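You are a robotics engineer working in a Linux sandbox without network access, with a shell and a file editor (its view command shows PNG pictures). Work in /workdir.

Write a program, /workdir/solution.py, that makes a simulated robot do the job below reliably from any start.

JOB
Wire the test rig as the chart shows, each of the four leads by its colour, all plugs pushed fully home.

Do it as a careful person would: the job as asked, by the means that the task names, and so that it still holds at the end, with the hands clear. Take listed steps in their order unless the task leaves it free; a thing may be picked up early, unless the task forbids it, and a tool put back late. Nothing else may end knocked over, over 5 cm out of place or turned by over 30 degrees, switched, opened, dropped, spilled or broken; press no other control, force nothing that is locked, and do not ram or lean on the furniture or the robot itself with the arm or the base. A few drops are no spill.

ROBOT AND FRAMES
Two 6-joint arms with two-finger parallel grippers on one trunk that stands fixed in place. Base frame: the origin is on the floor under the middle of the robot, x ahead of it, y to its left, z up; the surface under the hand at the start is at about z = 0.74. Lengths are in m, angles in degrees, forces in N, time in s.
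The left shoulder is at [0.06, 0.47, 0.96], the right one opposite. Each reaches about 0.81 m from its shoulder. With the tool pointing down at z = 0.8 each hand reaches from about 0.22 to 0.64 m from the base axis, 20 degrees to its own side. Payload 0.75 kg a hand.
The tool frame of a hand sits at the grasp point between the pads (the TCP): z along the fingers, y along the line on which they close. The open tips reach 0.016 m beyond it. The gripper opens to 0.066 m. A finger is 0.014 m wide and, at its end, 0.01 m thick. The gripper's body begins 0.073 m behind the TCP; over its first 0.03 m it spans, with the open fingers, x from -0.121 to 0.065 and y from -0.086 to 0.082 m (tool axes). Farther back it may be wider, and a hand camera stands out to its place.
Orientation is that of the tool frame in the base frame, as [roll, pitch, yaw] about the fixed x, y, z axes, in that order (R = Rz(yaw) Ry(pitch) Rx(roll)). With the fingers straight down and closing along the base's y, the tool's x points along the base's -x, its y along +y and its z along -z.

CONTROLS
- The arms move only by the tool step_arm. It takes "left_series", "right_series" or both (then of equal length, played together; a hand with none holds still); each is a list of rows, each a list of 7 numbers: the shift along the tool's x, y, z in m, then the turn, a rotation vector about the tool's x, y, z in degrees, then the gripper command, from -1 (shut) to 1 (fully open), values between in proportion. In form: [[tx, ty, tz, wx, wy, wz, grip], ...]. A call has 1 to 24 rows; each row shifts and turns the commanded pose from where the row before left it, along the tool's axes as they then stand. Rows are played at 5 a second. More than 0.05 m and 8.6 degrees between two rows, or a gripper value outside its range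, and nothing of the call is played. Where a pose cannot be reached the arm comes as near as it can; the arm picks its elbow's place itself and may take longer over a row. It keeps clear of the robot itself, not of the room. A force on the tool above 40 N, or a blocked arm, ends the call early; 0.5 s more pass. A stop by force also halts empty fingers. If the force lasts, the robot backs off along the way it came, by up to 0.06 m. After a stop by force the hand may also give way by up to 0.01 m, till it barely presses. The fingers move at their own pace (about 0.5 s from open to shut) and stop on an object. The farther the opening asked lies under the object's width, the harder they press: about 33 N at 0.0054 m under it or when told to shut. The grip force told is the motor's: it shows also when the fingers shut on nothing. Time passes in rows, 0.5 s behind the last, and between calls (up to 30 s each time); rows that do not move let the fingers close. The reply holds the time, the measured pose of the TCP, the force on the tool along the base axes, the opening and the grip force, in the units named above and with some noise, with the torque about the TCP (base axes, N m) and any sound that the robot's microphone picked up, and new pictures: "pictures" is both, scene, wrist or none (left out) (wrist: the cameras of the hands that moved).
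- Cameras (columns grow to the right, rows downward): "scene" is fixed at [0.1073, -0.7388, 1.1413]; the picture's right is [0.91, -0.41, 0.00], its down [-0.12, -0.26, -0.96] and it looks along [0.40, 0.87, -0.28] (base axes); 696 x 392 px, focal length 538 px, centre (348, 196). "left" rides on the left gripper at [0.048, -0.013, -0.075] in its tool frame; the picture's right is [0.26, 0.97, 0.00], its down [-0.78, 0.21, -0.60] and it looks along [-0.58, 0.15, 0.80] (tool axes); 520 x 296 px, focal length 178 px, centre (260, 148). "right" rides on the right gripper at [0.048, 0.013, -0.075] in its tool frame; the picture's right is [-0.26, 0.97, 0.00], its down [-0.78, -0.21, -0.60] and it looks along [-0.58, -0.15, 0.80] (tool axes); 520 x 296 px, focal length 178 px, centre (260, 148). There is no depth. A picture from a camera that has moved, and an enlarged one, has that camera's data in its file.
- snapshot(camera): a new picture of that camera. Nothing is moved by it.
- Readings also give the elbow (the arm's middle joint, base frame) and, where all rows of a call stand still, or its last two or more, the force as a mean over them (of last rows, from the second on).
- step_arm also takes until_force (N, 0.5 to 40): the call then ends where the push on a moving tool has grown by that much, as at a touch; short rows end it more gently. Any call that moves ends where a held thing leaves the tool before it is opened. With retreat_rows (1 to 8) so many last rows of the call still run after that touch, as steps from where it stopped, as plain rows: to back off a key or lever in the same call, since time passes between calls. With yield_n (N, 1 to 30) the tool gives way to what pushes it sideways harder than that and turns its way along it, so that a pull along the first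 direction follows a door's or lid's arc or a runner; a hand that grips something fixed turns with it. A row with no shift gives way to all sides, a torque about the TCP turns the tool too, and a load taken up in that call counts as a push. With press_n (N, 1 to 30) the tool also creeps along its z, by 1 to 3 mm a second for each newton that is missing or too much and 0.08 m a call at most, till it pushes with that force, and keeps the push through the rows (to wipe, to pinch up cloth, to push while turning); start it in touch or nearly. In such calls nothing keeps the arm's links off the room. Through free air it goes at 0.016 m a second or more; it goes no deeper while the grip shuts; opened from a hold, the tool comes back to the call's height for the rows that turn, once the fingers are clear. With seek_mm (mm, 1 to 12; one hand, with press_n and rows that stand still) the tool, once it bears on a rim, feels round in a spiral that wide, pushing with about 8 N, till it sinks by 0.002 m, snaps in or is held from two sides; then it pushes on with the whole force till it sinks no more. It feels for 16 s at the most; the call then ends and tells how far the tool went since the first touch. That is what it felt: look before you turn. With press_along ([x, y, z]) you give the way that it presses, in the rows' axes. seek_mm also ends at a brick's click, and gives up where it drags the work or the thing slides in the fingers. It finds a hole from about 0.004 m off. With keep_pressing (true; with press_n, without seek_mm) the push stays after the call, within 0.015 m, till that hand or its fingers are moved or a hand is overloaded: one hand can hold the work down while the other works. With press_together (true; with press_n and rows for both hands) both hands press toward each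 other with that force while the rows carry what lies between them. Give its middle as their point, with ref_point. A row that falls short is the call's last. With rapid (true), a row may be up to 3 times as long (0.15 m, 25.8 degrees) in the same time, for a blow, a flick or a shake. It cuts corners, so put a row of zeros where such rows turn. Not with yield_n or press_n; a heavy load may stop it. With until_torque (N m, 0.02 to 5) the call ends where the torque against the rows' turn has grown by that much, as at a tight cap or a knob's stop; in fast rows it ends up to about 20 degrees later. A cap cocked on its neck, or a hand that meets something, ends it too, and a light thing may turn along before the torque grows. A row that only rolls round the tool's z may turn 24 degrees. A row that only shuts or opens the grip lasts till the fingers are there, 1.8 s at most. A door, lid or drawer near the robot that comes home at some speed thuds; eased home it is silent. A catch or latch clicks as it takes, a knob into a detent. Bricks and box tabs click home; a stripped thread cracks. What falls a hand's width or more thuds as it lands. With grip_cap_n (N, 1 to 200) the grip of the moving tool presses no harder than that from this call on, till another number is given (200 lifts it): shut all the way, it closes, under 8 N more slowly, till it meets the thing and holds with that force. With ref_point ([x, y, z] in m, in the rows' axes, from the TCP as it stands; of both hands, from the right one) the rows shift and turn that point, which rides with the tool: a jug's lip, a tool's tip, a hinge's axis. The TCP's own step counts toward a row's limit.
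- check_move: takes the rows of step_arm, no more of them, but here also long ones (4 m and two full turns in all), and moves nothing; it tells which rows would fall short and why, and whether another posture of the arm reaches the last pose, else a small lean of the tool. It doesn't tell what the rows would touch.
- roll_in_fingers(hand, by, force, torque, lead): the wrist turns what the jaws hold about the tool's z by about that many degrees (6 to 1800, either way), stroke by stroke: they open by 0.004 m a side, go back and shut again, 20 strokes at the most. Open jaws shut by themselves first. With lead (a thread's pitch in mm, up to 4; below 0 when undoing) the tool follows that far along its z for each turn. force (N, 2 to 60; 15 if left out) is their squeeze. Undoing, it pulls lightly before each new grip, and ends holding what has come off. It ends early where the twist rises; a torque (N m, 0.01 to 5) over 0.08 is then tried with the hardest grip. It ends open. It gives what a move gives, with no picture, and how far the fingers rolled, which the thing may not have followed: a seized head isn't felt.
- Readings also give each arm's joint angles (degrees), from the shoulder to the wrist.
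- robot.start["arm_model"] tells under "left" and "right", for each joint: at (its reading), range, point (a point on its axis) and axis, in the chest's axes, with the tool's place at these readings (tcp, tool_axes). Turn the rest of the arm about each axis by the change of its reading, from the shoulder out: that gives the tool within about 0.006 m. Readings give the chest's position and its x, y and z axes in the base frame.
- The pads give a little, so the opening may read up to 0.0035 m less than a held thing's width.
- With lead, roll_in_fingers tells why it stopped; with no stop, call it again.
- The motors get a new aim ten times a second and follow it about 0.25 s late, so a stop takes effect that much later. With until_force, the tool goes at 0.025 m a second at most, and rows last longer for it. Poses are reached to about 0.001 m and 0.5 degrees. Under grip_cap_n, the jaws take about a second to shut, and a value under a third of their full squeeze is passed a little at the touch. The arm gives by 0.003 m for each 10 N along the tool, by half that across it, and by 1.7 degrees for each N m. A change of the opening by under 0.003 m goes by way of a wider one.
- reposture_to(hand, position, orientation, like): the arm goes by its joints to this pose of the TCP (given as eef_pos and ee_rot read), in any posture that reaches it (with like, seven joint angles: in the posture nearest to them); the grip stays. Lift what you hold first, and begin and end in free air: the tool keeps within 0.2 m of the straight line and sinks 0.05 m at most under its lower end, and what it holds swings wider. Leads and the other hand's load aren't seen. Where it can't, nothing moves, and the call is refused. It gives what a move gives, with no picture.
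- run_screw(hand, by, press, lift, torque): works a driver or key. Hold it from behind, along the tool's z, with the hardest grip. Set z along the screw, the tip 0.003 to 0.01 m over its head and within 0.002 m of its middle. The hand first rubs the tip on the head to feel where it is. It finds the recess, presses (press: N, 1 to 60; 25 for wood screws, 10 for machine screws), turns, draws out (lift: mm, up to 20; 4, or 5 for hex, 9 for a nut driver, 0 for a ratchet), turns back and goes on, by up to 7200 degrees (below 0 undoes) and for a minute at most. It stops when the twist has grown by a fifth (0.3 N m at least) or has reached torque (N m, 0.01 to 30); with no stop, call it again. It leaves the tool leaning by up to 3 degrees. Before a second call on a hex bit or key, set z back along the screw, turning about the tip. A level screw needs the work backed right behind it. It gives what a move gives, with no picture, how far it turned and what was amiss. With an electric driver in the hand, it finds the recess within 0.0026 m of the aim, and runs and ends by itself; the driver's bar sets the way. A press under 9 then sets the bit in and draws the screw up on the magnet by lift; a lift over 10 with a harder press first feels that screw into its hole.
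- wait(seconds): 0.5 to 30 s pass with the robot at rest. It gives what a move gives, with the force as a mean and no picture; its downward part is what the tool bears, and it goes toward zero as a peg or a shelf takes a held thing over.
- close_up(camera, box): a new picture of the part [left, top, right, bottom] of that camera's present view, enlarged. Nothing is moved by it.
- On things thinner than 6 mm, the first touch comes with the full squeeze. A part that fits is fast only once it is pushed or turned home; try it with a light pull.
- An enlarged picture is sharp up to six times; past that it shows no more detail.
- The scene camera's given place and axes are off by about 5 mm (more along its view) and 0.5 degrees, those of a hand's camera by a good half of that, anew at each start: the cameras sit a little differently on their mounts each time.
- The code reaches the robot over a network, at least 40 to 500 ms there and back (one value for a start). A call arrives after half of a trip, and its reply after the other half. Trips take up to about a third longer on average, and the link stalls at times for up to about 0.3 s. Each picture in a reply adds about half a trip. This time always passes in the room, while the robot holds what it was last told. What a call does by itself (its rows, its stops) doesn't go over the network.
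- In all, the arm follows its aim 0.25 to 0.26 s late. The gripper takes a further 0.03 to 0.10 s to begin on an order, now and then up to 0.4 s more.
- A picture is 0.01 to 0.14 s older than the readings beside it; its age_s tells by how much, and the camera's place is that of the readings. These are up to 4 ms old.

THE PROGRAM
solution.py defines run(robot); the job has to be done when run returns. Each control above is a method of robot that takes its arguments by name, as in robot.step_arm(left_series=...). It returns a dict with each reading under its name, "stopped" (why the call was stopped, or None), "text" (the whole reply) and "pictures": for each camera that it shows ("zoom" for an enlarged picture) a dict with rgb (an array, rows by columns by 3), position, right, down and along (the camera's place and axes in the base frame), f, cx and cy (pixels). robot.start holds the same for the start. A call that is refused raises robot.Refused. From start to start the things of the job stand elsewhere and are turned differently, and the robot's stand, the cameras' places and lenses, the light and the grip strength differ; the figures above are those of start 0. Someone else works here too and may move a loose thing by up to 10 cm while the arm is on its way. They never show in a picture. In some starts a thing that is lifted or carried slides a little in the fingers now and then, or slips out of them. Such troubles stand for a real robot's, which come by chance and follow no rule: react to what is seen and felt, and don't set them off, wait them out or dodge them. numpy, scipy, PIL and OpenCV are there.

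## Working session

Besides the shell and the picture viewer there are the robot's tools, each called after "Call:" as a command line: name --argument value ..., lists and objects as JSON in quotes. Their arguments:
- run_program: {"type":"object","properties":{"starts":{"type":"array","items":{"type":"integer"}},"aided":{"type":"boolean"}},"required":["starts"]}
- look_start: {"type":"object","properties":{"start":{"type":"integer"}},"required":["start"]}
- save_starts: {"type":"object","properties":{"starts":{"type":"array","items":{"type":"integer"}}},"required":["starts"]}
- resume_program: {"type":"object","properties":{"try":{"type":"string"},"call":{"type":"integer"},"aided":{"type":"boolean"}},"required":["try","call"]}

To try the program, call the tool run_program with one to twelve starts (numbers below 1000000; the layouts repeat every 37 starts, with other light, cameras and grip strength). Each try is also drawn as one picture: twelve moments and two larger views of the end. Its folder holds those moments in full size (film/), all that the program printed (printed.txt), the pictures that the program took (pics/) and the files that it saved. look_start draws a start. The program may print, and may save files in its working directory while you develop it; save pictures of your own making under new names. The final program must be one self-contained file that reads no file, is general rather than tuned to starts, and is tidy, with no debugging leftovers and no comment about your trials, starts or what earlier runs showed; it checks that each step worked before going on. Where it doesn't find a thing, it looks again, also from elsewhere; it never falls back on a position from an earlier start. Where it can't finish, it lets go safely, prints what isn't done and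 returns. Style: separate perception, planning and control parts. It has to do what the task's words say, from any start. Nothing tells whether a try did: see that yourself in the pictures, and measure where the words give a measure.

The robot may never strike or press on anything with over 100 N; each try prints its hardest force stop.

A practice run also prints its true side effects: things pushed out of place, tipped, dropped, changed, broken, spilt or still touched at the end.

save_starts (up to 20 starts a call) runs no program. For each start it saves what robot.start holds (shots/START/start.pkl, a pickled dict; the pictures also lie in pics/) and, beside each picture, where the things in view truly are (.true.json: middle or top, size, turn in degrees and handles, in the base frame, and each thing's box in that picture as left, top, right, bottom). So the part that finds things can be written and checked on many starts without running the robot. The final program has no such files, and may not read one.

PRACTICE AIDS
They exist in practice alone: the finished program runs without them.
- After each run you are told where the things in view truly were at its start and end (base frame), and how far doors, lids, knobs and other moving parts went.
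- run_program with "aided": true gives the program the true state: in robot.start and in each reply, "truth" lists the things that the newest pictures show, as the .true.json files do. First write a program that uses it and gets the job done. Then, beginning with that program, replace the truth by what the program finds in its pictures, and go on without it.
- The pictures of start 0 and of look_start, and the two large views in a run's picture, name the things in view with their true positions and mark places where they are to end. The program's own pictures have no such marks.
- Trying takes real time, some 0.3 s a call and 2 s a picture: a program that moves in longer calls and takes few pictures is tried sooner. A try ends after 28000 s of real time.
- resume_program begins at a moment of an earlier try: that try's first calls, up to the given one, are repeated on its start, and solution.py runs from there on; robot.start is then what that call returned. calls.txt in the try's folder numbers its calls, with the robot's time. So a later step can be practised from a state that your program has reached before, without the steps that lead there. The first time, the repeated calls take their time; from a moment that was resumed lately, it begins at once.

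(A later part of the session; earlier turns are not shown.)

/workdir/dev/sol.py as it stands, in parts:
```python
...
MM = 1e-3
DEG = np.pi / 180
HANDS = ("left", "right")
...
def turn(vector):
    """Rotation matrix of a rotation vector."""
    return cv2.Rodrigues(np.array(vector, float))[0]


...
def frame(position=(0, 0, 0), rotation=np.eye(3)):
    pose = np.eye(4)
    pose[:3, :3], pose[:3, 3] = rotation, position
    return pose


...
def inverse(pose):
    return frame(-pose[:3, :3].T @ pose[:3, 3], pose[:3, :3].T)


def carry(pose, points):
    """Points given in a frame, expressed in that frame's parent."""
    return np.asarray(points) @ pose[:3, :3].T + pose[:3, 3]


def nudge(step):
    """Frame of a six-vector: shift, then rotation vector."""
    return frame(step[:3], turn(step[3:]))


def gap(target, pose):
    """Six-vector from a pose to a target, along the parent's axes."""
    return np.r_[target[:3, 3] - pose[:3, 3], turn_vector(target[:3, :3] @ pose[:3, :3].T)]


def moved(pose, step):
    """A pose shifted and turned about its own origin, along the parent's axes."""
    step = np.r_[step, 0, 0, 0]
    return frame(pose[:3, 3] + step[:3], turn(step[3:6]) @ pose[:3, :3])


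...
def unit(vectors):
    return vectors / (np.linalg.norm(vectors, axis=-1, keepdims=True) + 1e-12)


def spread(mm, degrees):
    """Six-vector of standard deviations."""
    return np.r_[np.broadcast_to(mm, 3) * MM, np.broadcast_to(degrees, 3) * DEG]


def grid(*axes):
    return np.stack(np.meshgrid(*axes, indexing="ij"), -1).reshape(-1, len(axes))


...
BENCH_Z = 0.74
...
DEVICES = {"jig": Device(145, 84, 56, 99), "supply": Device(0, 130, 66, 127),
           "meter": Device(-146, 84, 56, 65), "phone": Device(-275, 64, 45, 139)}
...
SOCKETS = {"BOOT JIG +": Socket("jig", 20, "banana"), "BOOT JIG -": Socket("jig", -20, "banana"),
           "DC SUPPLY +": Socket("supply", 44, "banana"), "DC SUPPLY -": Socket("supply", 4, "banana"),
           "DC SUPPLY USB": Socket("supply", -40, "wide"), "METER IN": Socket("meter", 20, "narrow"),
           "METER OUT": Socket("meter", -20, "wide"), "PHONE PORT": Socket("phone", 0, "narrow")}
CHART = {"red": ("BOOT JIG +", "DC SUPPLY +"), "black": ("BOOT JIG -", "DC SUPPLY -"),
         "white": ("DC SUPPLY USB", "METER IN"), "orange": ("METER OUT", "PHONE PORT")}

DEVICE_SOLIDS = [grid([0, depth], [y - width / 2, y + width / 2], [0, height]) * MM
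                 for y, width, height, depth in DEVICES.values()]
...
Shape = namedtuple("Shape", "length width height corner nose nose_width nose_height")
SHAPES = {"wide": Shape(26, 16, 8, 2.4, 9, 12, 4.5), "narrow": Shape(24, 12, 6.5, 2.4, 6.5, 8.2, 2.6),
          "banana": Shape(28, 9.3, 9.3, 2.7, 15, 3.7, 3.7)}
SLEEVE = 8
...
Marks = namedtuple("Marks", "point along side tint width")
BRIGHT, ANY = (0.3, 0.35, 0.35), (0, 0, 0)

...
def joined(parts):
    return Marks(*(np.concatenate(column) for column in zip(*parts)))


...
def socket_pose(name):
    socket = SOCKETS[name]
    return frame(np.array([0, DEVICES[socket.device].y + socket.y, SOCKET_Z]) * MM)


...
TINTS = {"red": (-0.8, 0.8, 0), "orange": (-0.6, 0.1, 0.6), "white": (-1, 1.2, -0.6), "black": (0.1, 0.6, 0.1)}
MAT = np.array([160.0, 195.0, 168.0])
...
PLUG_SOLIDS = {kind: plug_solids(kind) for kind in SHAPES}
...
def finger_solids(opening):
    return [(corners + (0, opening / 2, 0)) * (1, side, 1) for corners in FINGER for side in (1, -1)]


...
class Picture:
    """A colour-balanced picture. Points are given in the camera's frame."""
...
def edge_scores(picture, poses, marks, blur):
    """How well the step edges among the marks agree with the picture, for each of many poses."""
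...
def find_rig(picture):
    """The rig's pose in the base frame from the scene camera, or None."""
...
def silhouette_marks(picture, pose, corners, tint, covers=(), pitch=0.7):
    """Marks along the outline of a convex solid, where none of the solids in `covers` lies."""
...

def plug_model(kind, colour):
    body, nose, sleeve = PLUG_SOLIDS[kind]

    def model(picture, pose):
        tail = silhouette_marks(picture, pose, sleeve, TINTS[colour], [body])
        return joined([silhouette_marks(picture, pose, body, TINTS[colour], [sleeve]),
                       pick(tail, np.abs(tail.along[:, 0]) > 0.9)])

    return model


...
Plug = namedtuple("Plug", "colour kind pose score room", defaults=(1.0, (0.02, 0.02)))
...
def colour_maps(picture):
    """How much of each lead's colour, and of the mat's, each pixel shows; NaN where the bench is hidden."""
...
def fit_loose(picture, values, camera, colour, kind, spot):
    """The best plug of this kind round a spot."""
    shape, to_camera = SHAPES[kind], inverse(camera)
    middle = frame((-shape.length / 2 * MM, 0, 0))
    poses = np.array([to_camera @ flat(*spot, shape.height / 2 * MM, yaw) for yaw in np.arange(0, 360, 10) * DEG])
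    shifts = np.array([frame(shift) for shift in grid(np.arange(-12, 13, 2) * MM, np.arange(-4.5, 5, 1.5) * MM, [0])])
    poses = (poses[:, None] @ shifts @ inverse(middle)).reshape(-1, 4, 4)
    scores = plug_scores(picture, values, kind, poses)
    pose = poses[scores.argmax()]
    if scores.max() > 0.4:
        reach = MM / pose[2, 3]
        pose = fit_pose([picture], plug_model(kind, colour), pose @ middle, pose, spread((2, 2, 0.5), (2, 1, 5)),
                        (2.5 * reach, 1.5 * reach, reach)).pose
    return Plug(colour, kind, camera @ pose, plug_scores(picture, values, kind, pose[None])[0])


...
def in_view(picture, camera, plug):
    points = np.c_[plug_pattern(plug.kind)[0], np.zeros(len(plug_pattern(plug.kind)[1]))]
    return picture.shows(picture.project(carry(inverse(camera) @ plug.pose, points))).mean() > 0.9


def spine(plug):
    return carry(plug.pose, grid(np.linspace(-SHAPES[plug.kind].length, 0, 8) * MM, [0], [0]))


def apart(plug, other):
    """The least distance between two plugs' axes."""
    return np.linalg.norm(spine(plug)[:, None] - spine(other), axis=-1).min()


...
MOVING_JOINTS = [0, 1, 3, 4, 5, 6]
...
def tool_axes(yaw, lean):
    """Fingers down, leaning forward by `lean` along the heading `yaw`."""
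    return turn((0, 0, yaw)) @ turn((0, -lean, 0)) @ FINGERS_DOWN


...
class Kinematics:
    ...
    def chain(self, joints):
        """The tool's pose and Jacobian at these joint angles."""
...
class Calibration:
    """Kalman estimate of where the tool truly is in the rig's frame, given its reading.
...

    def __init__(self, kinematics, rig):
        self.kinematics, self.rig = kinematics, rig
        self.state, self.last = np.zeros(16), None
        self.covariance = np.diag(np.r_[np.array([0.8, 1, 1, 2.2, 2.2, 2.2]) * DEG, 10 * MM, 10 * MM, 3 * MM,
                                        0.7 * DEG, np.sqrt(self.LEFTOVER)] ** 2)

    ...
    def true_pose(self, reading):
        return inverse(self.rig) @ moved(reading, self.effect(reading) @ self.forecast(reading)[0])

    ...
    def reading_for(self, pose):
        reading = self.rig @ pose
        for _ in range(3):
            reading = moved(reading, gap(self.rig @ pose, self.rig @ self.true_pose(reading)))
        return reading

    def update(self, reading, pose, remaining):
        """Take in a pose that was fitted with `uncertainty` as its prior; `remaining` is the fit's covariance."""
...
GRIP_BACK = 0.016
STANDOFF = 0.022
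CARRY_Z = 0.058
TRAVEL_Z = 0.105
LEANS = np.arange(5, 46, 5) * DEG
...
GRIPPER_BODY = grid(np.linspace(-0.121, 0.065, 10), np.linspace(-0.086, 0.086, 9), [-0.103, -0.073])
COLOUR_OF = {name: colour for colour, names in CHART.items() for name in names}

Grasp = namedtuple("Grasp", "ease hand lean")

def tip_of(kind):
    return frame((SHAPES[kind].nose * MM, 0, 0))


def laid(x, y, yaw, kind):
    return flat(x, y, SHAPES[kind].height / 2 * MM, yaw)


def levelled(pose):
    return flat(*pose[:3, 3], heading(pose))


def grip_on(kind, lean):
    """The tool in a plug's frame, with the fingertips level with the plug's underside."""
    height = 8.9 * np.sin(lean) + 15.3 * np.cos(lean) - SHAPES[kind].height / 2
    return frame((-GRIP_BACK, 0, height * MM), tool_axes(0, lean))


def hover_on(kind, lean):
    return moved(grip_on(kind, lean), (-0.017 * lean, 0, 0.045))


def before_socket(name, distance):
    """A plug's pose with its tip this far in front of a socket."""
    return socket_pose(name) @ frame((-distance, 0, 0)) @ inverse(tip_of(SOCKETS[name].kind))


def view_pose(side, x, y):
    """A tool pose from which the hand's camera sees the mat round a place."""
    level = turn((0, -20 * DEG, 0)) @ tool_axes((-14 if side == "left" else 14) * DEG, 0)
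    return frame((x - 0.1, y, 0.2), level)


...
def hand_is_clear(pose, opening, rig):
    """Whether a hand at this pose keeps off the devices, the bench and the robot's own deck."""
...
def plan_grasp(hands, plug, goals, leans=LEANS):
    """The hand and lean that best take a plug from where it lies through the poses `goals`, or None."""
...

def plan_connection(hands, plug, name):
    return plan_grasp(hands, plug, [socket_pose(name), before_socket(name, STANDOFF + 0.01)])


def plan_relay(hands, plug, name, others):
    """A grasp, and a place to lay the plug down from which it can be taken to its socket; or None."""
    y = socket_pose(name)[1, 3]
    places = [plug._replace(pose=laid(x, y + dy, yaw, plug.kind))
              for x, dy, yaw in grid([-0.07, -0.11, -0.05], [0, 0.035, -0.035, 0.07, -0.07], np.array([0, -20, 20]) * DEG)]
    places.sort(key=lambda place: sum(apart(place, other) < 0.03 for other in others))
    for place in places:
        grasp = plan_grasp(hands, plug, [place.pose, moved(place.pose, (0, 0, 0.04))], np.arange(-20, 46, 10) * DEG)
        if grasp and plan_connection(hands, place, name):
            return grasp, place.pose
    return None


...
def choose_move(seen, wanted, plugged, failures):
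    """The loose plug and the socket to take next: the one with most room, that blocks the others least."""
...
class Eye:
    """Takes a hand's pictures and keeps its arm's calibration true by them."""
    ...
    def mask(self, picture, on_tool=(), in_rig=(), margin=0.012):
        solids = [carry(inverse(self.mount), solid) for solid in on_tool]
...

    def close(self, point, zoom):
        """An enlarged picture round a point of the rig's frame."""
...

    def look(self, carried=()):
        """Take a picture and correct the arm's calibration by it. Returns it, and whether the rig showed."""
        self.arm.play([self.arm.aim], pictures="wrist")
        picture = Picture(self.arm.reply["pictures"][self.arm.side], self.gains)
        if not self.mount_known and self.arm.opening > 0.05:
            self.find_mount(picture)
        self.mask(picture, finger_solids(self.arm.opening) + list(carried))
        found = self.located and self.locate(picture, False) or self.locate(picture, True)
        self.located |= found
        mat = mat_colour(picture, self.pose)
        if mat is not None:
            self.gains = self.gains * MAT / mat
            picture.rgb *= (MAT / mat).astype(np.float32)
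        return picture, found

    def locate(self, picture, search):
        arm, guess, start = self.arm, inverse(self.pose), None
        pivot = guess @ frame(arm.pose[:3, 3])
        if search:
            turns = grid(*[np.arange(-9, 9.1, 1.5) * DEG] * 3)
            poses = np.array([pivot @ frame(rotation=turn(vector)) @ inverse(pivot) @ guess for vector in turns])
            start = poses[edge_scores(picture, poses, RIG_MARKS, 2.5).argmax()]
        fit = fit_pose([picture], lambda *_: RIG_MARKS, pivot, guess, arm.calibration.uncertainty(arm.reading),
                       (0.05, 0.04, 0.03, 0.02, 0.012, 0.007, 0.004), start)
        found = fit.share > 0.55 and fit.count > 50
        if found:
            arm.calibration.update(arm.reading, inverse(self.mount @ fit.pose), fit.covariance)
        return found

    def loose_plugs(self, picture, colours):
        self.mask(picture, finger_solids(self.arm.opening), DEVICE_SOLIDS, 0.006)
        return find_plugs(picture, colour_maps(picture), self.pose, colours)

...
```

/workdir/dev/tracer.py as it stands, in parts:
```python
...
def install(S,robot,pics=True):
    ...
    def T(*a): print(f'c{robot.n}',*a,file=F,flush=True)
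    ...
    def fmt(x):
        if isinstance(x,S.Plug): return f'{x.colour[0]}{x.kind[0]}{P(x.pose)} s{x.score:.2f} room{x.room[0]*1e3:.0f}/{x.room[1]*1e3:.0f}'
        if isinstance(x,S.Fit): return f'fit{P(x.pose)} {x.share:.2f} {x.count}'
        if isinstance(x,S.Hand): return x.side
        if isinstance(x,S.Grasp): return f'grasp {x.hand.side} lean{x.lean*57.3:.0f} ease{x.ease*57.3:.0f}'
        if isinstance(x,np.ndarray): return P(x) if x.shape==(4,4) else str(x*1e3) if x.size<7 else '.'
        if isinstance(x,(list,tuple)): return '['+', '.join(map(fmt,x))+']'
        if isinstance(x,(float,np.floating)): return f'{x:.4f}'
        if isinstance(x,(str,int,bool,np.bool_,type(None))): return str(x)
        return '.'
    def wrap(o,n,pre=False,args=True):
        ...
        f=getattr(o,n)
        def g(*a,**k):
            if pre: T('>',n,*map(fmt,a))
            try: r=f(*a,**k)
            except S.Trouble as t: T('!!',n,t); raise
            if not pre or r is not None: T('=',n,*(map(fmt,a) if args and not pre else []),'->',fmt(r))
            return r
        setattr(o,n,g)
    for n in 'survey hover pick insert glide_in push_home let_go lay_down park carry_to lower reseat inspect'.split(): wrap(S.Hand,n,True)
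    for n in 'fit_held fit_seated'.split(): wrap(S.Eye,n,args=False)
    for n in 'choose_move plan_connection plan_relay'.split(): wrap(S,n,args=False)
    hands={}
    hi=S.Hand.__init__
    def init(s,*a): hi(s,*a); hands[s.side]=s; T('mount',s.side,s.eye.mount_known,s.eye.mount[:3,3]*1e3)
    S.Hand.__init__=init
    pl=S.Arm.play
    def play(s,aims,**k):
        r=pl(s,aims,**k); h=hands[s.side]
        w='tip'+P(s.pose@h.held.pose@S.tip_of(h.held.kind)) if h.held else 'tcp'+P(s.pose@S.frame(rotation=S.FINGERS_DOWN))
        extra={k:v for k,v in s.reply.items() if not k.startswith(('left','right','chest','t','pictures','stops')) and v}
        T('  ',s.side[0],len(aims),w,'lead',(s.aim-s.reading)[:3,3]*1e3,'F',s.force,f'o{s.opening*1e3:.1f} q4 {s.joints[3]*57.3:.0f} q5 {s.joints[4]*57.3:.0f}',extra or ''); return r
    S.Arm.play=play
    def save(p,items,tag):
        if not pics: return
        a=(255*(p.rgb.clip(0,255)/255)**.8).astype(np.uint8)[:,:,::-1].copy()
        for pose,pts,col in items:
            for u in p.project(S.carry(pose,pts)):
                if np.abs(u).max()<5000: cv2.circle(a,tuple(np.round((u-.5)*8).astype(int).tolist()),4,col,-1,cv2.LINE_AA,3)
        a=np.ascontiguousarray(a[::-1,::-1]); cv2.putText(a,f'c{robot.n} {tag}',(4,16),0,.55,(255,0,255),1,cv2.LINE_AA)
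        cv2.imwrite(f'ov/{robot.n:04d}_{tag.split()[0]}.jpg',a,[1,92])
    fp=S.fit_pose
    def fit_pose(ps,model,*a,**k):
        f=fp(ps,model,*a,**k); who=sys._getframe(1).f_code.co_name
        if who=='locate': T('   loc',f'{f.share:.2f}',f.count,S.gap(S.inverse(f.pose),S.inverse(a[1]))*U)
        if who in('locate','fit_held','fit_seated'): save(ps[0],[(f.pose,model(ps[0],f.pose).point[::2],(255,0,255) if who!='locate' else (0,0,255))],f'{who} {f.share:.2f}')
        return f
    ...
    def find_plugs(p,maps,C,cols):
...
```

View /workdir/view/g.png

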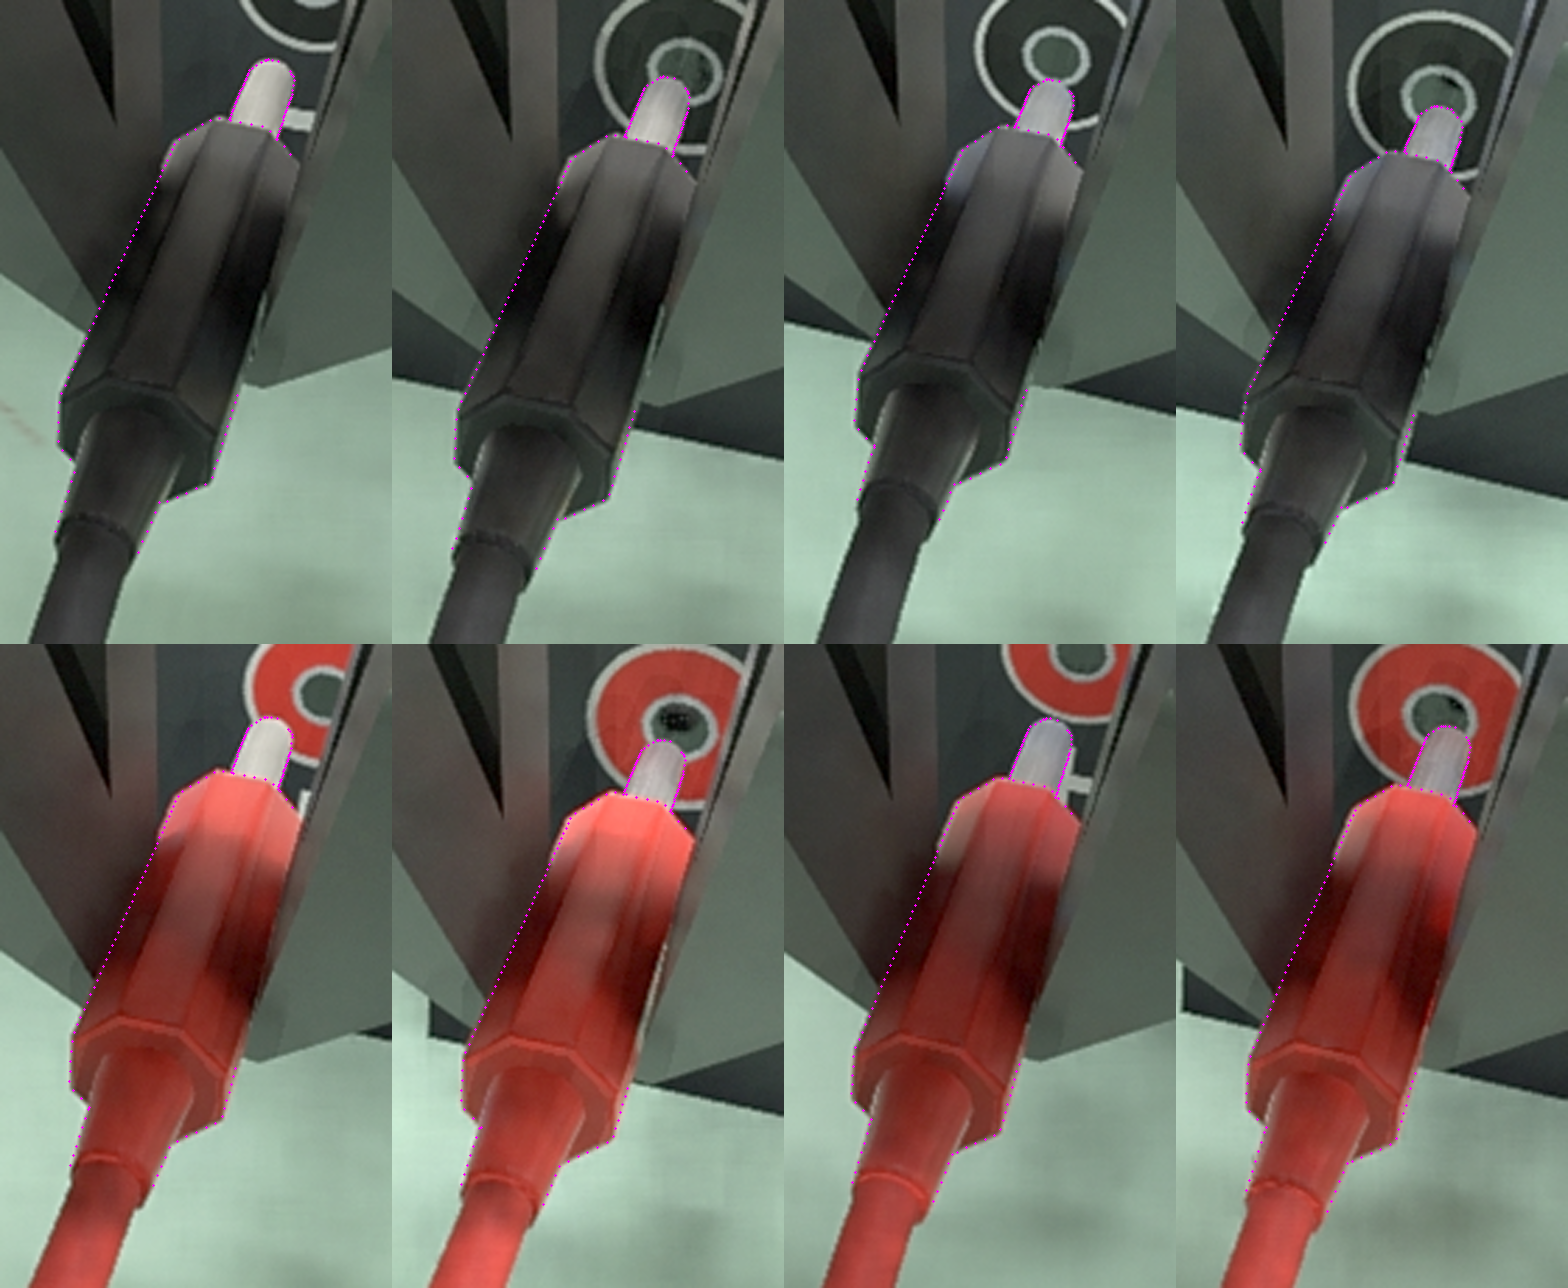

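```bash
cd /workdir/dev/src; cp -r /workdir/dev/src /workdir/dev/src_014; python - <<'E'
import re
def sub(f,a,b):
    s=open(f).read(); assert a in s,(f,a); open(f,'w').write(s.replace(a,b))
sub('b_models.py','''SHAPES = {"wide": Shape(26, 16, 8, 2.4, 9, 12, 4.5), "narrow": Shape(24, 12, 6.5, 2.4, 6.5, 8.2, 2.6),
          "banana": Shape(28, 9.3, 9.3, 2.7, 15, 3.7, 3.7)}''','''SHAPES = {"wide": Shape(26.1, 16.1, 8.05, 2.4, 9, 12, 4.5), "narrow": Shape(24.3, 12.25, 6.65, 2.4, 6.5, 8.2, 2.6),
          "banana": Shape(28, 9.3, 9.3, 2.7, 15, 3.7, 3.7)}''')
sub('b_models.py','''BRIGHT, ANY = (0.3, 0.35, 0.35), (0, 0, 0)''','''BRIGHT, METAL, ANY = (0.3, 0.35, 0.35), (0, -0.5, -0.5), (0, 0, 0)''')
sub('b_models.py','''DEVICE_SOLIDS = [''','''COLOUR_OF = {name: colour for colour, names in CHART.items() for name in names}

DEVICE_SOLIDS = [''')
sub('b_models.py','''"PHONE PORT")}

COLOUR_OF''','''"PHONE PORT")}
COLOUR_OF''')
sub('l_plan.py','''COLOUR_OF = {name: colour for colour, names in CHART.items() for name in names}
''','')
s=open('d_silhouette.py').read()
s=s[:s.index('def plug_model')]+'''def plug_model(kind, tint, with_pin=False):
    """The outline of a plug's body and sleeve, and of a banana plug's pin if that is asked for."""
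    body, nose, sleeve = PLUG_SOLIDS[kind]

    def model(picture, pose):
        tail = silhouette_marks(picture, pose, sleeve, tint, [body])
        parts = [silhouette_marks(picture, pose, body, tint, [sleeve]), pick(tail, np.abs(tail.along[:, 0]) > 0.9)]
        if with_pin and kind == "banana":
            parts.append(silhouette_marks(picture, pose, nose, METAL, [body], pitch=0.4))
        return joined(parts)

    return model


def middle_of(kind):
    return frame((-SHAPES[kind].length / 2 * MM, 0, 0))


def fit_held(picture, guess, kind, colour, search):
    """A plug between the fingers, near the pose `guess` in the camera's frame; it may have slid far if `search`."""
    middle, start = middle_of(kind), None
    if search:
        steps = grid(np.arange(-10, 10.1, 1) * MM, [0], np.arange(-5, 5.1, 0.5) * MM, [0], np.arange(-30, 31, 3) * DEG, [0])
        poses = np.array([guess @ middle @ nudge(step) @ inverse(middle) for step in steps])
        start = poses[edge_scores(picture, poses, plug_model(kind, TINTS[colour], True)(picture, guess), 2.0).argmax()]
    model = plug_model(kind, ANY if colour == "black" else TINTS[colour], True)
    return fit_pose([picture], model, guess @ middle, guess, spread((4, 0.5, 2.5), (1, 8, 1)),
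                    (0.025, 0.015, 0.01, 0.005), start)


def fit_seated(picture, camera, name):
    """How far the plug in a socket stands out from home; None if the socket holds no plug of its lead."""
    kind, home = SOCKETS[name].kind, inverse(camera) @ socket_pose(name)
    model = plug_model(kind, TINTS[COLOUR_OF[name]])
    poses = np.array([home @ frame((-out * MM, 0, 0)) for out in np.arange(0, SHAPES[kind].nose, 0.5)])
    guess = poses[edge_scores(picture, poses, model(picture, home), 1.5).argmax()]
    fit = fit_pose([picture], model, guess, guess, spread((3, 0.7, 0.3), (1, 1, 2)), (0.012, 0.008, 0.004))
    return -(camera @ fit.pose)[0, 3] if fit.share > 0.6 else None
'''
open('d_silhouette.py','w').write(s)
sub('e_plugs.py','plug_model(kind, colour), pose @ middle','plug_model(kind, TINTS[colour]), pose @ middle')
sub('e_plugs.py','''    shape, to_camera = SHAPES[kind], inverse(camera)
    middle = frame((-shape.length / 2 * MM, 0, 0))
''','''    shape, to_camera, middle = SHAPES[kind], inverse(camera), middle_of(kind)
''')
E
cat > m_arm.py <<'E'
# ======================================================================================
# Control: one arm
# ======================================================================================

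FULL_OPENING = 0.066


class Trouble(Exception):
    """A step did not work."""


def between(start, end, step, angle):
    """Poses on the straight way from one pose to another, without the first."""
    way = gap(end, start)
    count = int(max(np.linalg.norm(way[:3]) / step, np.linalg.norm(way[3:]) / angle)) + 1
    return [moved(start, way * (k + 1) / count) for k in range(count)]


def line_weights(way, along, aside, angle):
    """Weights of a six-vector, from tolerances along a line and across it (mm) and for turns (degrees)."""
    weights = np.diag(1 / spread(aside, angle))
    weights[:3, :3] += (1 / along - 1 / aside) / MM * np.outer(unit(way), unit(way))
    return weights


class Arm:
    """Moves one hand. Targets are true poses in the rig's frame.

    Friction holds a joint until its command runs ahead by the joint's slack; `lead` is how
    much of that slack is taken up, and to which side.
    """
    SAG = np.array([0, -0.35, 0.05, 0, 0, 0]) * DEG

    def __init__(self, robot, side):
        self.robot, self.side = robot, side
        self.kinematics = Kinematics(robot.start, side)
        self.calibration = Calibration(self.kinematics)
        self.take(robot.start)
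        self.aim, self.grip, self.lead, self.sounds = self.reading, 1.0, np.zeros(6), ""

    def take(self, reply):
        self.reply = reply
        self.joints = np.array(reply[self.side + "_joint angles"])[MOVING_JOINTS] * DEG
        self.reading, self.jacobian = self.kinematics.chain(self.joints)
        self.opening = reply[self.side + "_gripper_width"]

    @property
    def pose(self):
        return self.calibration.true_pose(self.reading)

    @property
    def slack(self):
        reach = np.linalg.norm((self.reading[:3, 3] - self.kinematics.points[1])[:2])
        return np.array([0.15, 0.35 + 1.4 * reach, 0.4, 0.2, 0.22, 0.25]) * DEG

    def margin(self, pose):
        return self.kinematics.margin(self.calibration.reading_for(pose))

    def play(self, aims, **options):
        """Send the commanded pose through `aims`."""
        for first in range(0, len(aims), 24):
            rows, path, before = [], [self.aim] + aims[first:first + 24], self.joints
            for start, end in zip(path, path[1:]):
                step = gap(inverse(start) @ end, np.eye(4))
                rows.append([*step[:3].tolist(), *(step[3:] / DEG).tolist(), self.grip])
            self.take(self.robot.step_arm(**{self.side + "_series": rows, "pictures": "none", **options}))
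            self.aim, self.sounds = path[-1], self.sounds + str(self.reply.get("heard", ""))
            if self.reply["stopped"]:
                self.aim, self.lead = self.reading, np.zeros(6)
                raise Trouble(f"the {self.side} arm was stopped: {self.reply['stopped']}")
            self.track_slack(path, self.joints - before)

    def track_slack(self, path, went):
        commands = [joints for joints in map(self.kinematics.joints, path) if joints is not None]
        steps = wrap(np.diff(commands, axis=0)) if len(commands) > 1 else np.zeros((1, 6))
        for step in steps:
            self.lead = np.clip(self.lead + step, -self.slack, self.slack)
        if len(steps) == 1:
            sliding = (went * steps[0] > 0) & (np.abs(went) > 0.15 * DEG) & (np.abs(went) > 0.5 * np.abs(steps[0]))
            self.lead = np.where(sliding, np.sign(went) * self.slack, self.lead)

    def travel(self, *targets, step=0.03):
        """Go in straight lines through these poses, with each joint's slack taken up ahead of it."""
        poses, aims, before, lead = [self.reading], [self.aim], self.joints, self.lead
        for target in targets:
            poses += between(poses[-1], self.calibration.reading_for(target), step, 6 * DEG)
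        for pose in poses[1:]:
            joints = self.kinematics.joints(pose)
            if joints is not None:
                lead, before = np.clip(lead + 6 * wrap(joints - before), -self.slack, self.slack), joints
                pose = moved(pose, self.kinematics.chain(joints)[1] @ (lead + self.SAG))
            aims += between(aims[-1], pose, 0.048, 8.4 * DEG)
        self.play(aims[1:])

    def miss(self, target, tip):
        """From the frame `tip` on the tool to where it is with the tool at `target`."""
        return gap(target @ tip, self.pose @ tip)

    def correct(self, miss, weights, tip):
        """One small move of the frame `tip` on the tool, which spares joints a reversal where it can."""
        jacobian = self.jacobian.copy()
        jacobian[:3] += np.cross(jacobian[3:].T, self.reading[:3, :3] @ tip[:3, 3]).T
        rows = weights @ np.kron(np.eye(2), self.calibration.rig[:3, :3].T) @ jacobian
        freedom = np.full(6, 4 * DEG)
        for _ in range(3):
            step = np.linalg.solve(rows.T @ rows + np.diag(freedom ** -2), rows.T @ weights @ miss)
            take_up = np.sign(step) * self.slack - self.lead
            freedom = np.where(np.abs(step) < 0.2 * np.abs(take_up), 1e-5, freedom)
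        step = step + np.where(freedom > 1e-5, take_up, 0)
        commanded = self.kinematics.joints(self.aim)
        if commanded is None:
            raise Trouble(f"the {self.side} arm does not reach")
        aim = moved(self.aim, gap(self.kinematics.chain(commanded + step)[0], self.kinematics.chain(commanded)[0]))
        self.play(between(self.aim, aim, 0.04, 8 * DEG))

    def strain(self, axis):
        """How far the commanded place lies beyond the measured one; the push grows with it."""
        return (self.aim - self.reading)[:3, 3] @ self.calibration.rig[:3, axis]

    def press(self, newtons, rows, sideways):
        """Push toward the devices with a set force, giving way to more than the `sideways` force."""
        along = self.aim[:3, :3].T @ self.calibration.rig[:3, 0]
        self.play([self.aim] * rows, press_n=newtons, press_along=along.tolist(), yield_n=sideways)

    def ease_off(self):
        """End a push. Pressing shifts the commanded pose, so that is reckoned anew."""
        self.press(1, 3, 1)
        self.lead = np.zeros(6)
        self.aim = moved(self.reading, self.jacobian @ self.SAG)

    def ask_opening(self, opening):
        self.grip = float(np.clip(2 * opening / FULL_OPENING - 1, -1, 1))

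    def set_opening(self, opening):
        self.ask_opening(opening)
        self.play([self.aim])
E
python - <<'E'
def sub(f,a,b):
    s=open(f).read(); assert a in s,(f,a); open(f,'w').write(s.replace(a,b))
sub('k_kinematics.py','''    def __init__(self, kinematics, rig):
        self.kinematics, self.rig = kinematics, rig
''','''    def __init__(self, kinematics):
        self.kinematics, self.rig = kinematics, frame((0, 0, BENCH_Z))
''')
s=open('n_eye.py').read()
s=s[:s.index('    def loose_plugs')]+'''    def loose_plugs(self, picture, colours, plugged):
        seated = [carry(socket_pose(name), np.concatenate(PLUG_SOLIDS[SOCKETS[name].kind])) for name in plugged]
        self.mask(picture, finger_solids(self.arm.opening), DEVICE_SOLIDS + seated, 0.006)
        return find_plugs(picture, colour_maps(picture), self.pose, colours)

    def held_pose(self, plug):
        """The pose on the tool of a plug that was last known to be held as `plug`, or None."""
        picture = self.close((self.arm.pose @ plug.pose @ middle_of(plug.kind))[:3, 3], 3)
        nearer_finger = finger_solids(self.arm.opening)[int(self.mount[1, 3] < 0)::2]
        self.mask(picture, nearer_finger, margin=0.002)
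        fits = [fit_held(picture, inverse(self.mount) @ plug.pose, plug.kind, plug.colour, False)]
        if fits[0].share < 0.85:
            fits.append(fit_held(picture, inverse(self.mount) @ plug.pose, plug.kind, plug.colour, True))
        best = max(fits, key=lambda fit: fit.share)
        return self.mount @ best.pose if best.share > 0.6 else None

    def gaps(self, names):
        """How far the plugs in these neighbouring sockets stand out from home; None for an empty socket."""
        picture = self.close(np.mean([socket_pose(name)[:3, 3] for name in names], 0) - (0.015, 0, 0), 3)
        self.mask(picture, finger_solids(self.arm.opening), margin=0.004)
        return {name: fit_seated(picture, self.pose, name) for name in names}
'''
open('n_eye.py','w').write(s)
sub('l_plan.py','''STANDOFF = 0.022
CARRY_Z = 0.058
''','''STANDOFF = 0.018
CARRY_X, CARRY_Z = -0.052, 0.084
''')
sub('l_plan.py','''def view_pose(side, x, y):
    """A tool pose from which the hand's camera sees the mat round a place."""
    level = turn((0, -20 * DEG, 0)) @ tool_axes((-14 if side == "left" else 14) * DEG, 0)
    return frame((x - 0.1, y, 0.2), level)
''','''def view_pose(side, x, y, height):
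    """A tool pose from which the hand's camera sees what lies round a place."""
    level = turn((0, -20 * DEG, 0)) @ tool_axes((-14 if side == "left" else 14) * DEG, 0)
    return frame((x - height / 2, y, height), level)
''')
sub('l_plan.py','''def plan_connection(hands, plug, name):
    return plan_grasp(hands, plug, [socket_pose(name), before_socket(name, STANDOFF + 0.01)])


def plan_relay(hands, plug, name, others):
    """A grasp, and a place to lay the plug down from which it can be taken to its socket; or None."""
    y = socket_pose(name)[1, 3]
    places = [plug._replace(pose=laid(x, y + dy, yaw, plug.kind))
              for x, dy, yaw in grid([-0.07, -0.11, -0.05], [0, 0.035, -0.035, 0.07, -0.07], np.array([0, -20, 20]) * DEG)]
    places.sort(key=lambda place: sum(apart(place, other) < 0.03 for other in others))
    for place in places:
''','''def plan_connection(hands, plug, name):
    return plan_grasp(hands, plug, [socket_pose(name), moved(before_socket(name, STANDOFF + 0.01), (0, 0, 0.02))])


def resting_places(plug, name, others):
    """The plug lying at places in front of its socket, the least crowded first."""
    y = socket_pose(name)[1, 3]
    places = [plug._replace(pose=laid(x, y + dy, yaw, plug.kind))
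              for x, dy, yaw in grid([-0.07, -0.11, -0.05], [0, 0.035, -0.035, 0.07, -0.07], np.array([0, -20, 20]) * DEG)]
    return sorted(places, key=lambda place: sum(apart(place, other) < 0.03 for other in others))


def plan_relay(hands, plug, name, others):
    """A grasp, and a place to lay the plug down from which it can be taken to its socket; or None."""
    for place in resting_places(plug, name, others):
''')
E
cat > o_hand.py <<'E'
# ======================================================================================
# Control: what a hand does with a plug
# ======================================================================================

class Hand:
    DOWN = np.array([0.0, 0.0, -1.0])
    # Where to aim, beside and above a socket's middle, in one try after another.
    AIMS = np.array([(0, 0), (0, 0), (0, 1), (0, -1), (1, 0), (-1, 0)]) * MM

    def __init__(self, robot, side):
        self.side, self.parked = side, False
        self.arm = Arm(robot, side)
        self.eye = Eye(self.arm)
        self.held, self.lean = None, 0.0

    def go(self, target):
        """Move the empty hand there, over the devices and the leads."""
        self.parked, here = False, self.arm.pose
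        ways = [moved(pose, (0, 0, TRAVEL_Z - pose[2, 3])) for pose in (here, target) if pose[2, 3] < TRAVEL_Z]
        self.arm.travel(*ways, target, step=0.035)

    def park(self):
        if not self.parked:
            place = frame((0.33, 0.42 if self.side == "left" else -0.42, 1.0), tool_axes(0, 0))
            self.go(inverse(self.arm.calibration.rig) @ place)
            self.parked = True

    def look_down(self, x, y, height):
        self.arm.ask_opening(FULL_OPENING)
        self.go(view_pose(self.side, x, y, height))
        return self.eye.look()

    def hover(self, plug, lean):
        """Go over a plug and look at the rig from there."""
        self.arm.ask_opening(SHAPES[plug.kind].width * MM + 0.02)
        self.go(levelled(plug.pose) @ hover_on(plug.kind, lean))
        self.eye.look()

    def pick(self, plug, lean):
        """Lower the fingers round a plug and shut them."""
        arm, width = self.arm, SHAPES[plug.kind].width * MM
        left, right = np.clip(np.array(plug.room) - 0.005, 0.0025, 0.006)
        target = levelled(plug.pose) @ moved(grip_on(plug.kind, lean), (0, (left - right) / 2, 0))
        arm.ask_opening(width + left + right)
        arm.travel(moved(target, (0, 0, 0.02)), step=0.012)
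        if self.lower(target) > 0.006:
            raise Trouble("the fingers came down on something")
        pose = inverse(arm.pose) @ plug.pose
        pose[1, 3] = 0
        arm.set_opening(0)
        self.held, self.lean = plug._replace(pose=pose), lean
        self.check_grip()

    def lower(self, target):
        """Creep down to a pose or until something bears the hand. Returns the height that is left."""
        arm, tip, free = self.arm, frame((0, 0, 0.013)), None
        for _ in range(20):
            miss = arm.miss(target, tip)
            height, aside = -miss[2], np.linalg.norm(miss[:2])
            if free is None or height > 0.011:
                free = arm.strain(2)
            if height < 0.0008 or free - arm.strain(2) > 0.004:
                break
            step = 0.8 * miss
            step[2] = -0.001 if aside > 0.002 and 0.008 < height < 0.014 else -min(0.004, height + 0.0003)
            arm.correct(step, line_weights(self.DOWN, 2, 0.6, 1.2), tip)
        return -arm.miss(target, tip)[2]

    def check_grip(self):
        if not -0.0036 < self.arm.opening - SHAPES[self.held.kind].width * MM < 0.0015:
            self.held = None
            raise Trouble("the plug is not in the fingers")

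    def look_at_held(self, name):
        """Locate the rig and the plug in the fingers, and make sure that it can still be pushed home."""
        self.check_grip()
        if not self.eye.look([carry(self.held.pose, np.concatenate(PLUG_SOLIDS[self.held.kind]))]):
            raise Trouble("the rig does not show")
        pose = self.eye.held_pose(self.held)
        if pose is None:
            raise Trouble("the plug does not show in the fingers")
        self.held = self.held._replace(pose=pose)
        home = self.holding_at(socket_pose(name))
        if self.arm.margin(home) < -5 * DEG or not hand_is_clear(home, self.arm.opening, self.arm.calibration.rig):
            raise Trouble("the plug has slid too far in the fingers")

    def holding_at(self, pose):
        """The tool pose that puts the held plug at `pose`."""
        return pose @ inverse(self.held.pose)

    def carry_to(self, target):
        ways = [moved(pose, (min(CARRY_X - pose[0, 3], 0), 0, CARRY_Z - pose[2, 3])) for pose in (self.arm.pose, target)]
        self.arm.travel(*ways, target, step=0.015)
        self.check_grip()

    def approach(self, name, depth):
        """Where the held plug's tip is to be, from a socket's mouth, at each depth.

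        The way follows the camera's line of sight, along which the pictures tell least.
        """
        tool = self.holding_at(socket_pose(name))
        sight = tool[:3, :3] @ (self.held.pose @ tip_of(self.held.kind) - self.eye.mount)[:3, 3]
        slope = np.maximum(sight[1:] / sight[0], -0.85)
        return np.r_[depth, slope * (depth if depth < 0 else depth / 2)]

    def glide(self, name, aim, goal):
        """Steer the held plug's tip toward a socket until it is `goal` deep or meets something."""
        arm, tip, free = self.arm, self.held.pose @ tip_of(self.held.kind), None
        mouth = self.holding_at(moved(before_socket(name, 0), (0, *aim)))
        way = unit(self.approach(name, -1)) * -1
        for _ in range(25):
            miss = arm.miss(mouth, tip)
            depth = -miss[0]
            if free is None or depth < -0.004:
                free = arm.strain(0)
            if depth > goal or arm.strain(0) - free > 0.005:
                return
            aside = miss[:3] + self.approach(name, depth)
            aside -= way * (aside @ way)
            stride = 0.004 if depth < -0.011 else 0.0007 if np.abs(aside).max() > 0.0008 and depth > -0.004 else 0.0016
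            ahead = self.approach(name, depth + stride) - self.approach(name, depth)
            arm.correct(np.r_[0.8 * aside + ahead, 0.8 * miss[3:]], line_weights(way, 1.5, 0.3, 0.7), tip)

    def push_home(self, name):
        """Push the plug into a socket. True if it has snapped in and goes no deeper."""
        arm, home, done = self.arm, self.holding_at(socket_pose(name)), False
        miss = arm.miss(home, self.held.pose)
        for newtons in (16, 16, 22, 22):
            arm.press(newtons, 9, 3)
            before, miss = miss, arm.miss(home, self.held.pose)
            snapped = "snap" in arm.sounds
            done = snapped and miss[0] < 0.005 and before[0] - miss[0] < 0.001
            if done or not snapped and np.abs(miss[1:3]).max() > 0.004:
                break
        arm.ease_off()
        return done

    def insert(self, name):
        for aim in self.AIMS:
            start = self.holding_at(moved(before_socket(name, 0), self.approach(name, -STANDOFF)))
            self.carry_to(start)
            self.arm.sounds = ""
            for goal in (-0.006, 0.0025):
                self.look_at_held(name)
                self.glide(name, aim, goal)
            if self.push_home(name):
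                return
            self.draw_back(name)
        raise Trouble("the plug does not go in")

    def draw_back(self, name):
        depth = -self.arm.miss(self.holding_at(before_socket(name, 0)), self.held.pose)[0]
        self.arm.travel(moved(self.arm.pose, (-max(depth, 0) - 0.012, 0, 0)), step=0.006)

    def lay_down(self, pose):
        target = pose @ grip_on(self.held.kind, self.lean)
        self.carry_to(moved(target, (0, 0, 0.02)))
        self.lower(target)
        self.held = None

    def let_go(self):
        """Open the fingers a little and lift them clear."""
        self.arm.set_opening(max(self.arm.opening, 0.009) + 0.015)
        self.held = None
        self.arm.travel(moved(self.arm.pose, (-0.008, 0, 0.04)), step=0.01)
E
cat > z_job.py <<'E'
# ======================================================================================
# The job
# ======================================================================================

class Job:
    """Keeps track of the plugs and works through the chart."""

    FIRST_VIEWS = [(-0.09, 0.14), (-0.09, -0.06), (-0.09, -0.25)]
    MORE_VIEWS = [(x, y) for x in (-0.06, -0.17) for y in (0.3, 0.17, 0.04, -0.09, -0.22, -0.35)]
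    TRIES = 7
    ROUNDS = 4

    def __init__(self, robot):
        self.robot, self.rig, self.hands = robot, None, [Hand(robot, side) for side in HANDS]
        self.seen, self.plugged, self.failures = [], [], Counter()

    @property
    def wanted(self):
        return [name for name in SOCKETS if name not in self.plugged and self.failures[name] < self.TRIES]

    def use(self, hand):
        for other in self.hands:
            if other is not hand:
                other.park()
        return hand

    def hand_near(self, x, y):
        across = carry(self.rig, (x, y, 0))[1] + 0.08 * (self.hands[1].parked - self.hands[0].parked)
        return self.use(self.hands[int(across < 0)])

    def locate_rig(self):
        reply = self.robot.start
        for _ in range(4):
            self.rig = find_rig(Picture(reply["pictures"]["scene"]))
            if self.rig is not None:
                break
            self.use(None)
            reply = self.robot.snapshot(camera="scene")
        else:
            raise Trouble("the test rig does not show")
        for hand in self.hands:
            hand.arm.calibration.rig = self.rig

    def survey(self, x, y):
        """Look at the mat round a place and bring the list of loose plugs up to date."""
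        hand = self.hand_near(x, y)
        hand.look_down(x, y, 0.2)
        picture = hand.eye.close((x - 0.01, y, 0), 2)
        colours = [colour for colour, names in CHART.items() if not set(names) <= set(self.plugged)]
        found = hand.eye.loose_plugs(picture, colours, self.plugged)
        self.seen = [plug for plug in self.seen if not in_view(picture, hand.eye.pose, plug)]
        self.note(found)

    def note(self, found):
        plugs, self.seen = sorted(found + self.seen, key=lambda plug: -plug.score), []
        for plug in plugs:
            same = [other for other in self.seen if other.colour == plug.colour]
            loose = sum(name not in self.plugged for name in CHART[plug.colour])
            if len(same) < loose and all(apart(plug, other) > 0.008 for other in same):
                self.seen.append(plug)

    def next_move(self):
        """A plug and its socket; looks all over the mat while there is none."""
        for place in [None] + self.MORE_VIEWS:
            if place:
                self.survey(*place)
            move = choose_move(self.seen, self.wanted, self.plugged, self.failures)
            if move:
                return move
        return None

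    def plan(self, hands, plug, name):
        """A grasp, and the place where the plug is first to be laid down if no grasp leads to its socket."""
        grasp = plan_connection(hands, plug, name)
        plan = (grasp, None) if grasp else plan_relay(hands, plug, name, self.seen)
        if plan is None:
            raise Trouble("no hand reaches the plug")
        return plan

    def look_closer(self, hand, plug, lean):
        """The plug as it shows from just above."""
        hand.hover(plug, lean)
        found = hand.eye.loose_plugs(hand.eye.close(spine(plug)[2], 2.5), [plug.colour], self.plugged)
        for other in found:
            if other.kind == plug.kind and np.linalg.norm(spine(other) - spine(plug), axis=1).max() < 0.02:
                return other
        raise Trouble("the plug is not where it was seen")

    def connect(self, plug, name):
        self.seen = [other for other in self.seen if other is not plug]
        grasp, _ = self.plan(self.hands, plug, name)
        hand = self.use(grasp.hand)
        plug = self.look_closer(hand, plug, grasp.lean)
        grasp, place = self.plan([hand], plug, name)
        try:
            hand.pick(plug, grasp.lean)
            if place is None:
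                hand.insert(name)
                self.plugged.append(name)
            else:
                hand.lay_down(place)
        finally:
            self.free(hand, name)

    def free(self, hand, name):
        """Leave the hand empty and clear; a plug that is not in its socket goes back on the mat."""
        try:
            if hand.held and name not in self.plugged:
                hand.check_grip()
                hand.lay_down(resting_places(hand.held, name, self.seen)[0].pose)
        finally:
            hand.let_go()

    def attempt(self, name, step, *arguments):
        try:
            step(*arguments)
        except Trouble as trouble:
            self.failures[name] += 1
            print(f"{COLOUR_OF[name]} lead to {name}: {trouble}")

    def connect_all(self):
        while self.wanted:
            move = self.next_move()
            if move is None:
                break
            plug, name = move
            self.attempt(name, self.connect, plug, name)
            if self.wanted:
                others = [other for other in self.seen if other.colour == plug.colour]
                x, y, _ = spine(others[0] if others and name in self.plugged else plug)[4]
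                self.seen = [other for other in self.seen if other.colour != plug.colour]
                self.survey(np.clip(x, -0.13, -0.08), y)

    def reseat(self, name, out):
        """Take hold of a plug that stands out of its socket, and push it home."""
        plug = Plug(COLOUR_OF[name], SOCKETS[name].kind, moved(socket_pose(name), (-out, 0, 0)))
        grasp = plan_grasp(self.hands, plug, [socket_pose(name)])
        if grasp is None:
            raise Trouble("no hand reaches the plug")
        hand = self.use(grasp.hand)
        hand.hover(plug, grasp.lean)
        try:
            hand.pick(plug, grasp.lean)
            hand.push_home(name)
        finally:
            hand.let_go()

    def inspect(self):
        """Look at every socket and push in what stands out. True if all plugs were found home."""
        gaps = {}
        for device, (y, *_) in DEVICES.items():
            hand = self.hand_near(0, y * MM)
            hand.look_down(0, y * MM, 0.16)
            gaps.update(hand.eye.gaps([name for name, socket in SOCKETS.items() if socket.device == device]))
        self.plugged = [name for name, out in gaps.items() if out is not None]
        standing_out = [name for name in self.plugged if gaps[name] > 0.002]
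        for name in standing_out:
            self.attempt(name, self.reseat, name, gaps[name])
        self.home = [name for name in self.plugged if name not in standing_out]
        return len(self.home) == len(SOCKETS)

    def work(self):
        self.locate_rig()
        for place in self.FIRST_VIEWS:
            self.survey(*place)
        for _ in range(self.ROUNDS):
            self.connect_all()
            if self.inspect():
                break


def run(robot):
    job = Job(robot)
    job.work()
    job.use(None)
    missing = [name for name in SOCKETS if name not in job.home]
    print("Not done: " + ", ".join(missing) if missing else "All eight plugs are home.")
E
python - <<'E'
def sub(f,a,b):
    s=open(f).read(); assert a in s,(f,a); open(f,'w').write(s.replace(a,b))
sub('n_eye.py','''Returns it, and whether the rig showed."""''','''Returns whether the rig showed."""''')
sub('n_eye.py','''            picture.rgb *= (MAT / mat).astype(np.float32)
        return picture, found''','''        return found''')
t='../tracer.py'
sub(t,"'survey hover pick insert glide_in push_home let_go lay_down park carry_to lower reseat inspect'.split(): wrap(S.Hand,n,True)","'look_down hover pick insert glide push_home draw_back let_go lay_down carry_to lower'.split(): wrap(S.Hand,n,True)\n    for n in 'reseat inspect look_closer'.split(): wrap(S.Job,n,True)")
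sub(t,"for n in 'fit_held fit_seated'.split(): wrap(S.Eye,n,args=False)","for n in 'held_pose gaps loose_plugs'.split(): wrap(S.Eye,n,args=False)")
sub(t,"        if isinstance(x,(list,tuple))","        if isinstance(x,dict): return str({k:None if v is None else round(float(v)*1e3,1) for k,v in x.items()})\n        if isinstance(x,(list,tuple))")
sub(t,"""        r=pl(s,aims,**k); h=hands[s.side]
""","""        try: return pl(s,aims,**k)
        finally: after(s,aims,k)
    def after(s,aims,k):
        h=hands[s.side]
""")
sub(t,"""'F',s.force,f'o{s.opening*1e3:.1f} q4 {s.joints[3]*57.3:.0f} q5 {s.joints[4]*57.3:.0f}',extra or ''); return r""","""'F',np.array(s.reply[s.side+'_contact_force']),f'o{s.opening*1e3:.1f} q{s.joints[3]*57.3:.0f}/{s.joints[4]*57.3:.0f}',extra or '',f"P{k['press_n']}" if 'press_n' in k else '')""")
sub(t,"""        if who in('locate','fit_held','fit_seated'): save(""","""        if who in('fit_held','fit_seated'): T('   '+who,f'{f.share:.2f}',f.count)
        if who in('locate','fit_held','fit_seated'): save(""")
sub(t,"""cv2.imwrite(f'ov/{robot.n:04d}_{tag.split()[0]}.jpg',a,[1,92])""","""cnt[0]+=1; cv2.imwrite(f'ov/{robot.n:04d}_{cnt[0]:03d}{tag.split()[0]}.jpg',a,[1,92])""")
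sub(t,"    hands={}\n","    hands={}; cnt=[0]\n")
E
cd /workdir; python dev/mk.py; python -m pyflakes dev/sol.py 2>&1 | head
```

```text
python3.13: No module named pyflakes
```

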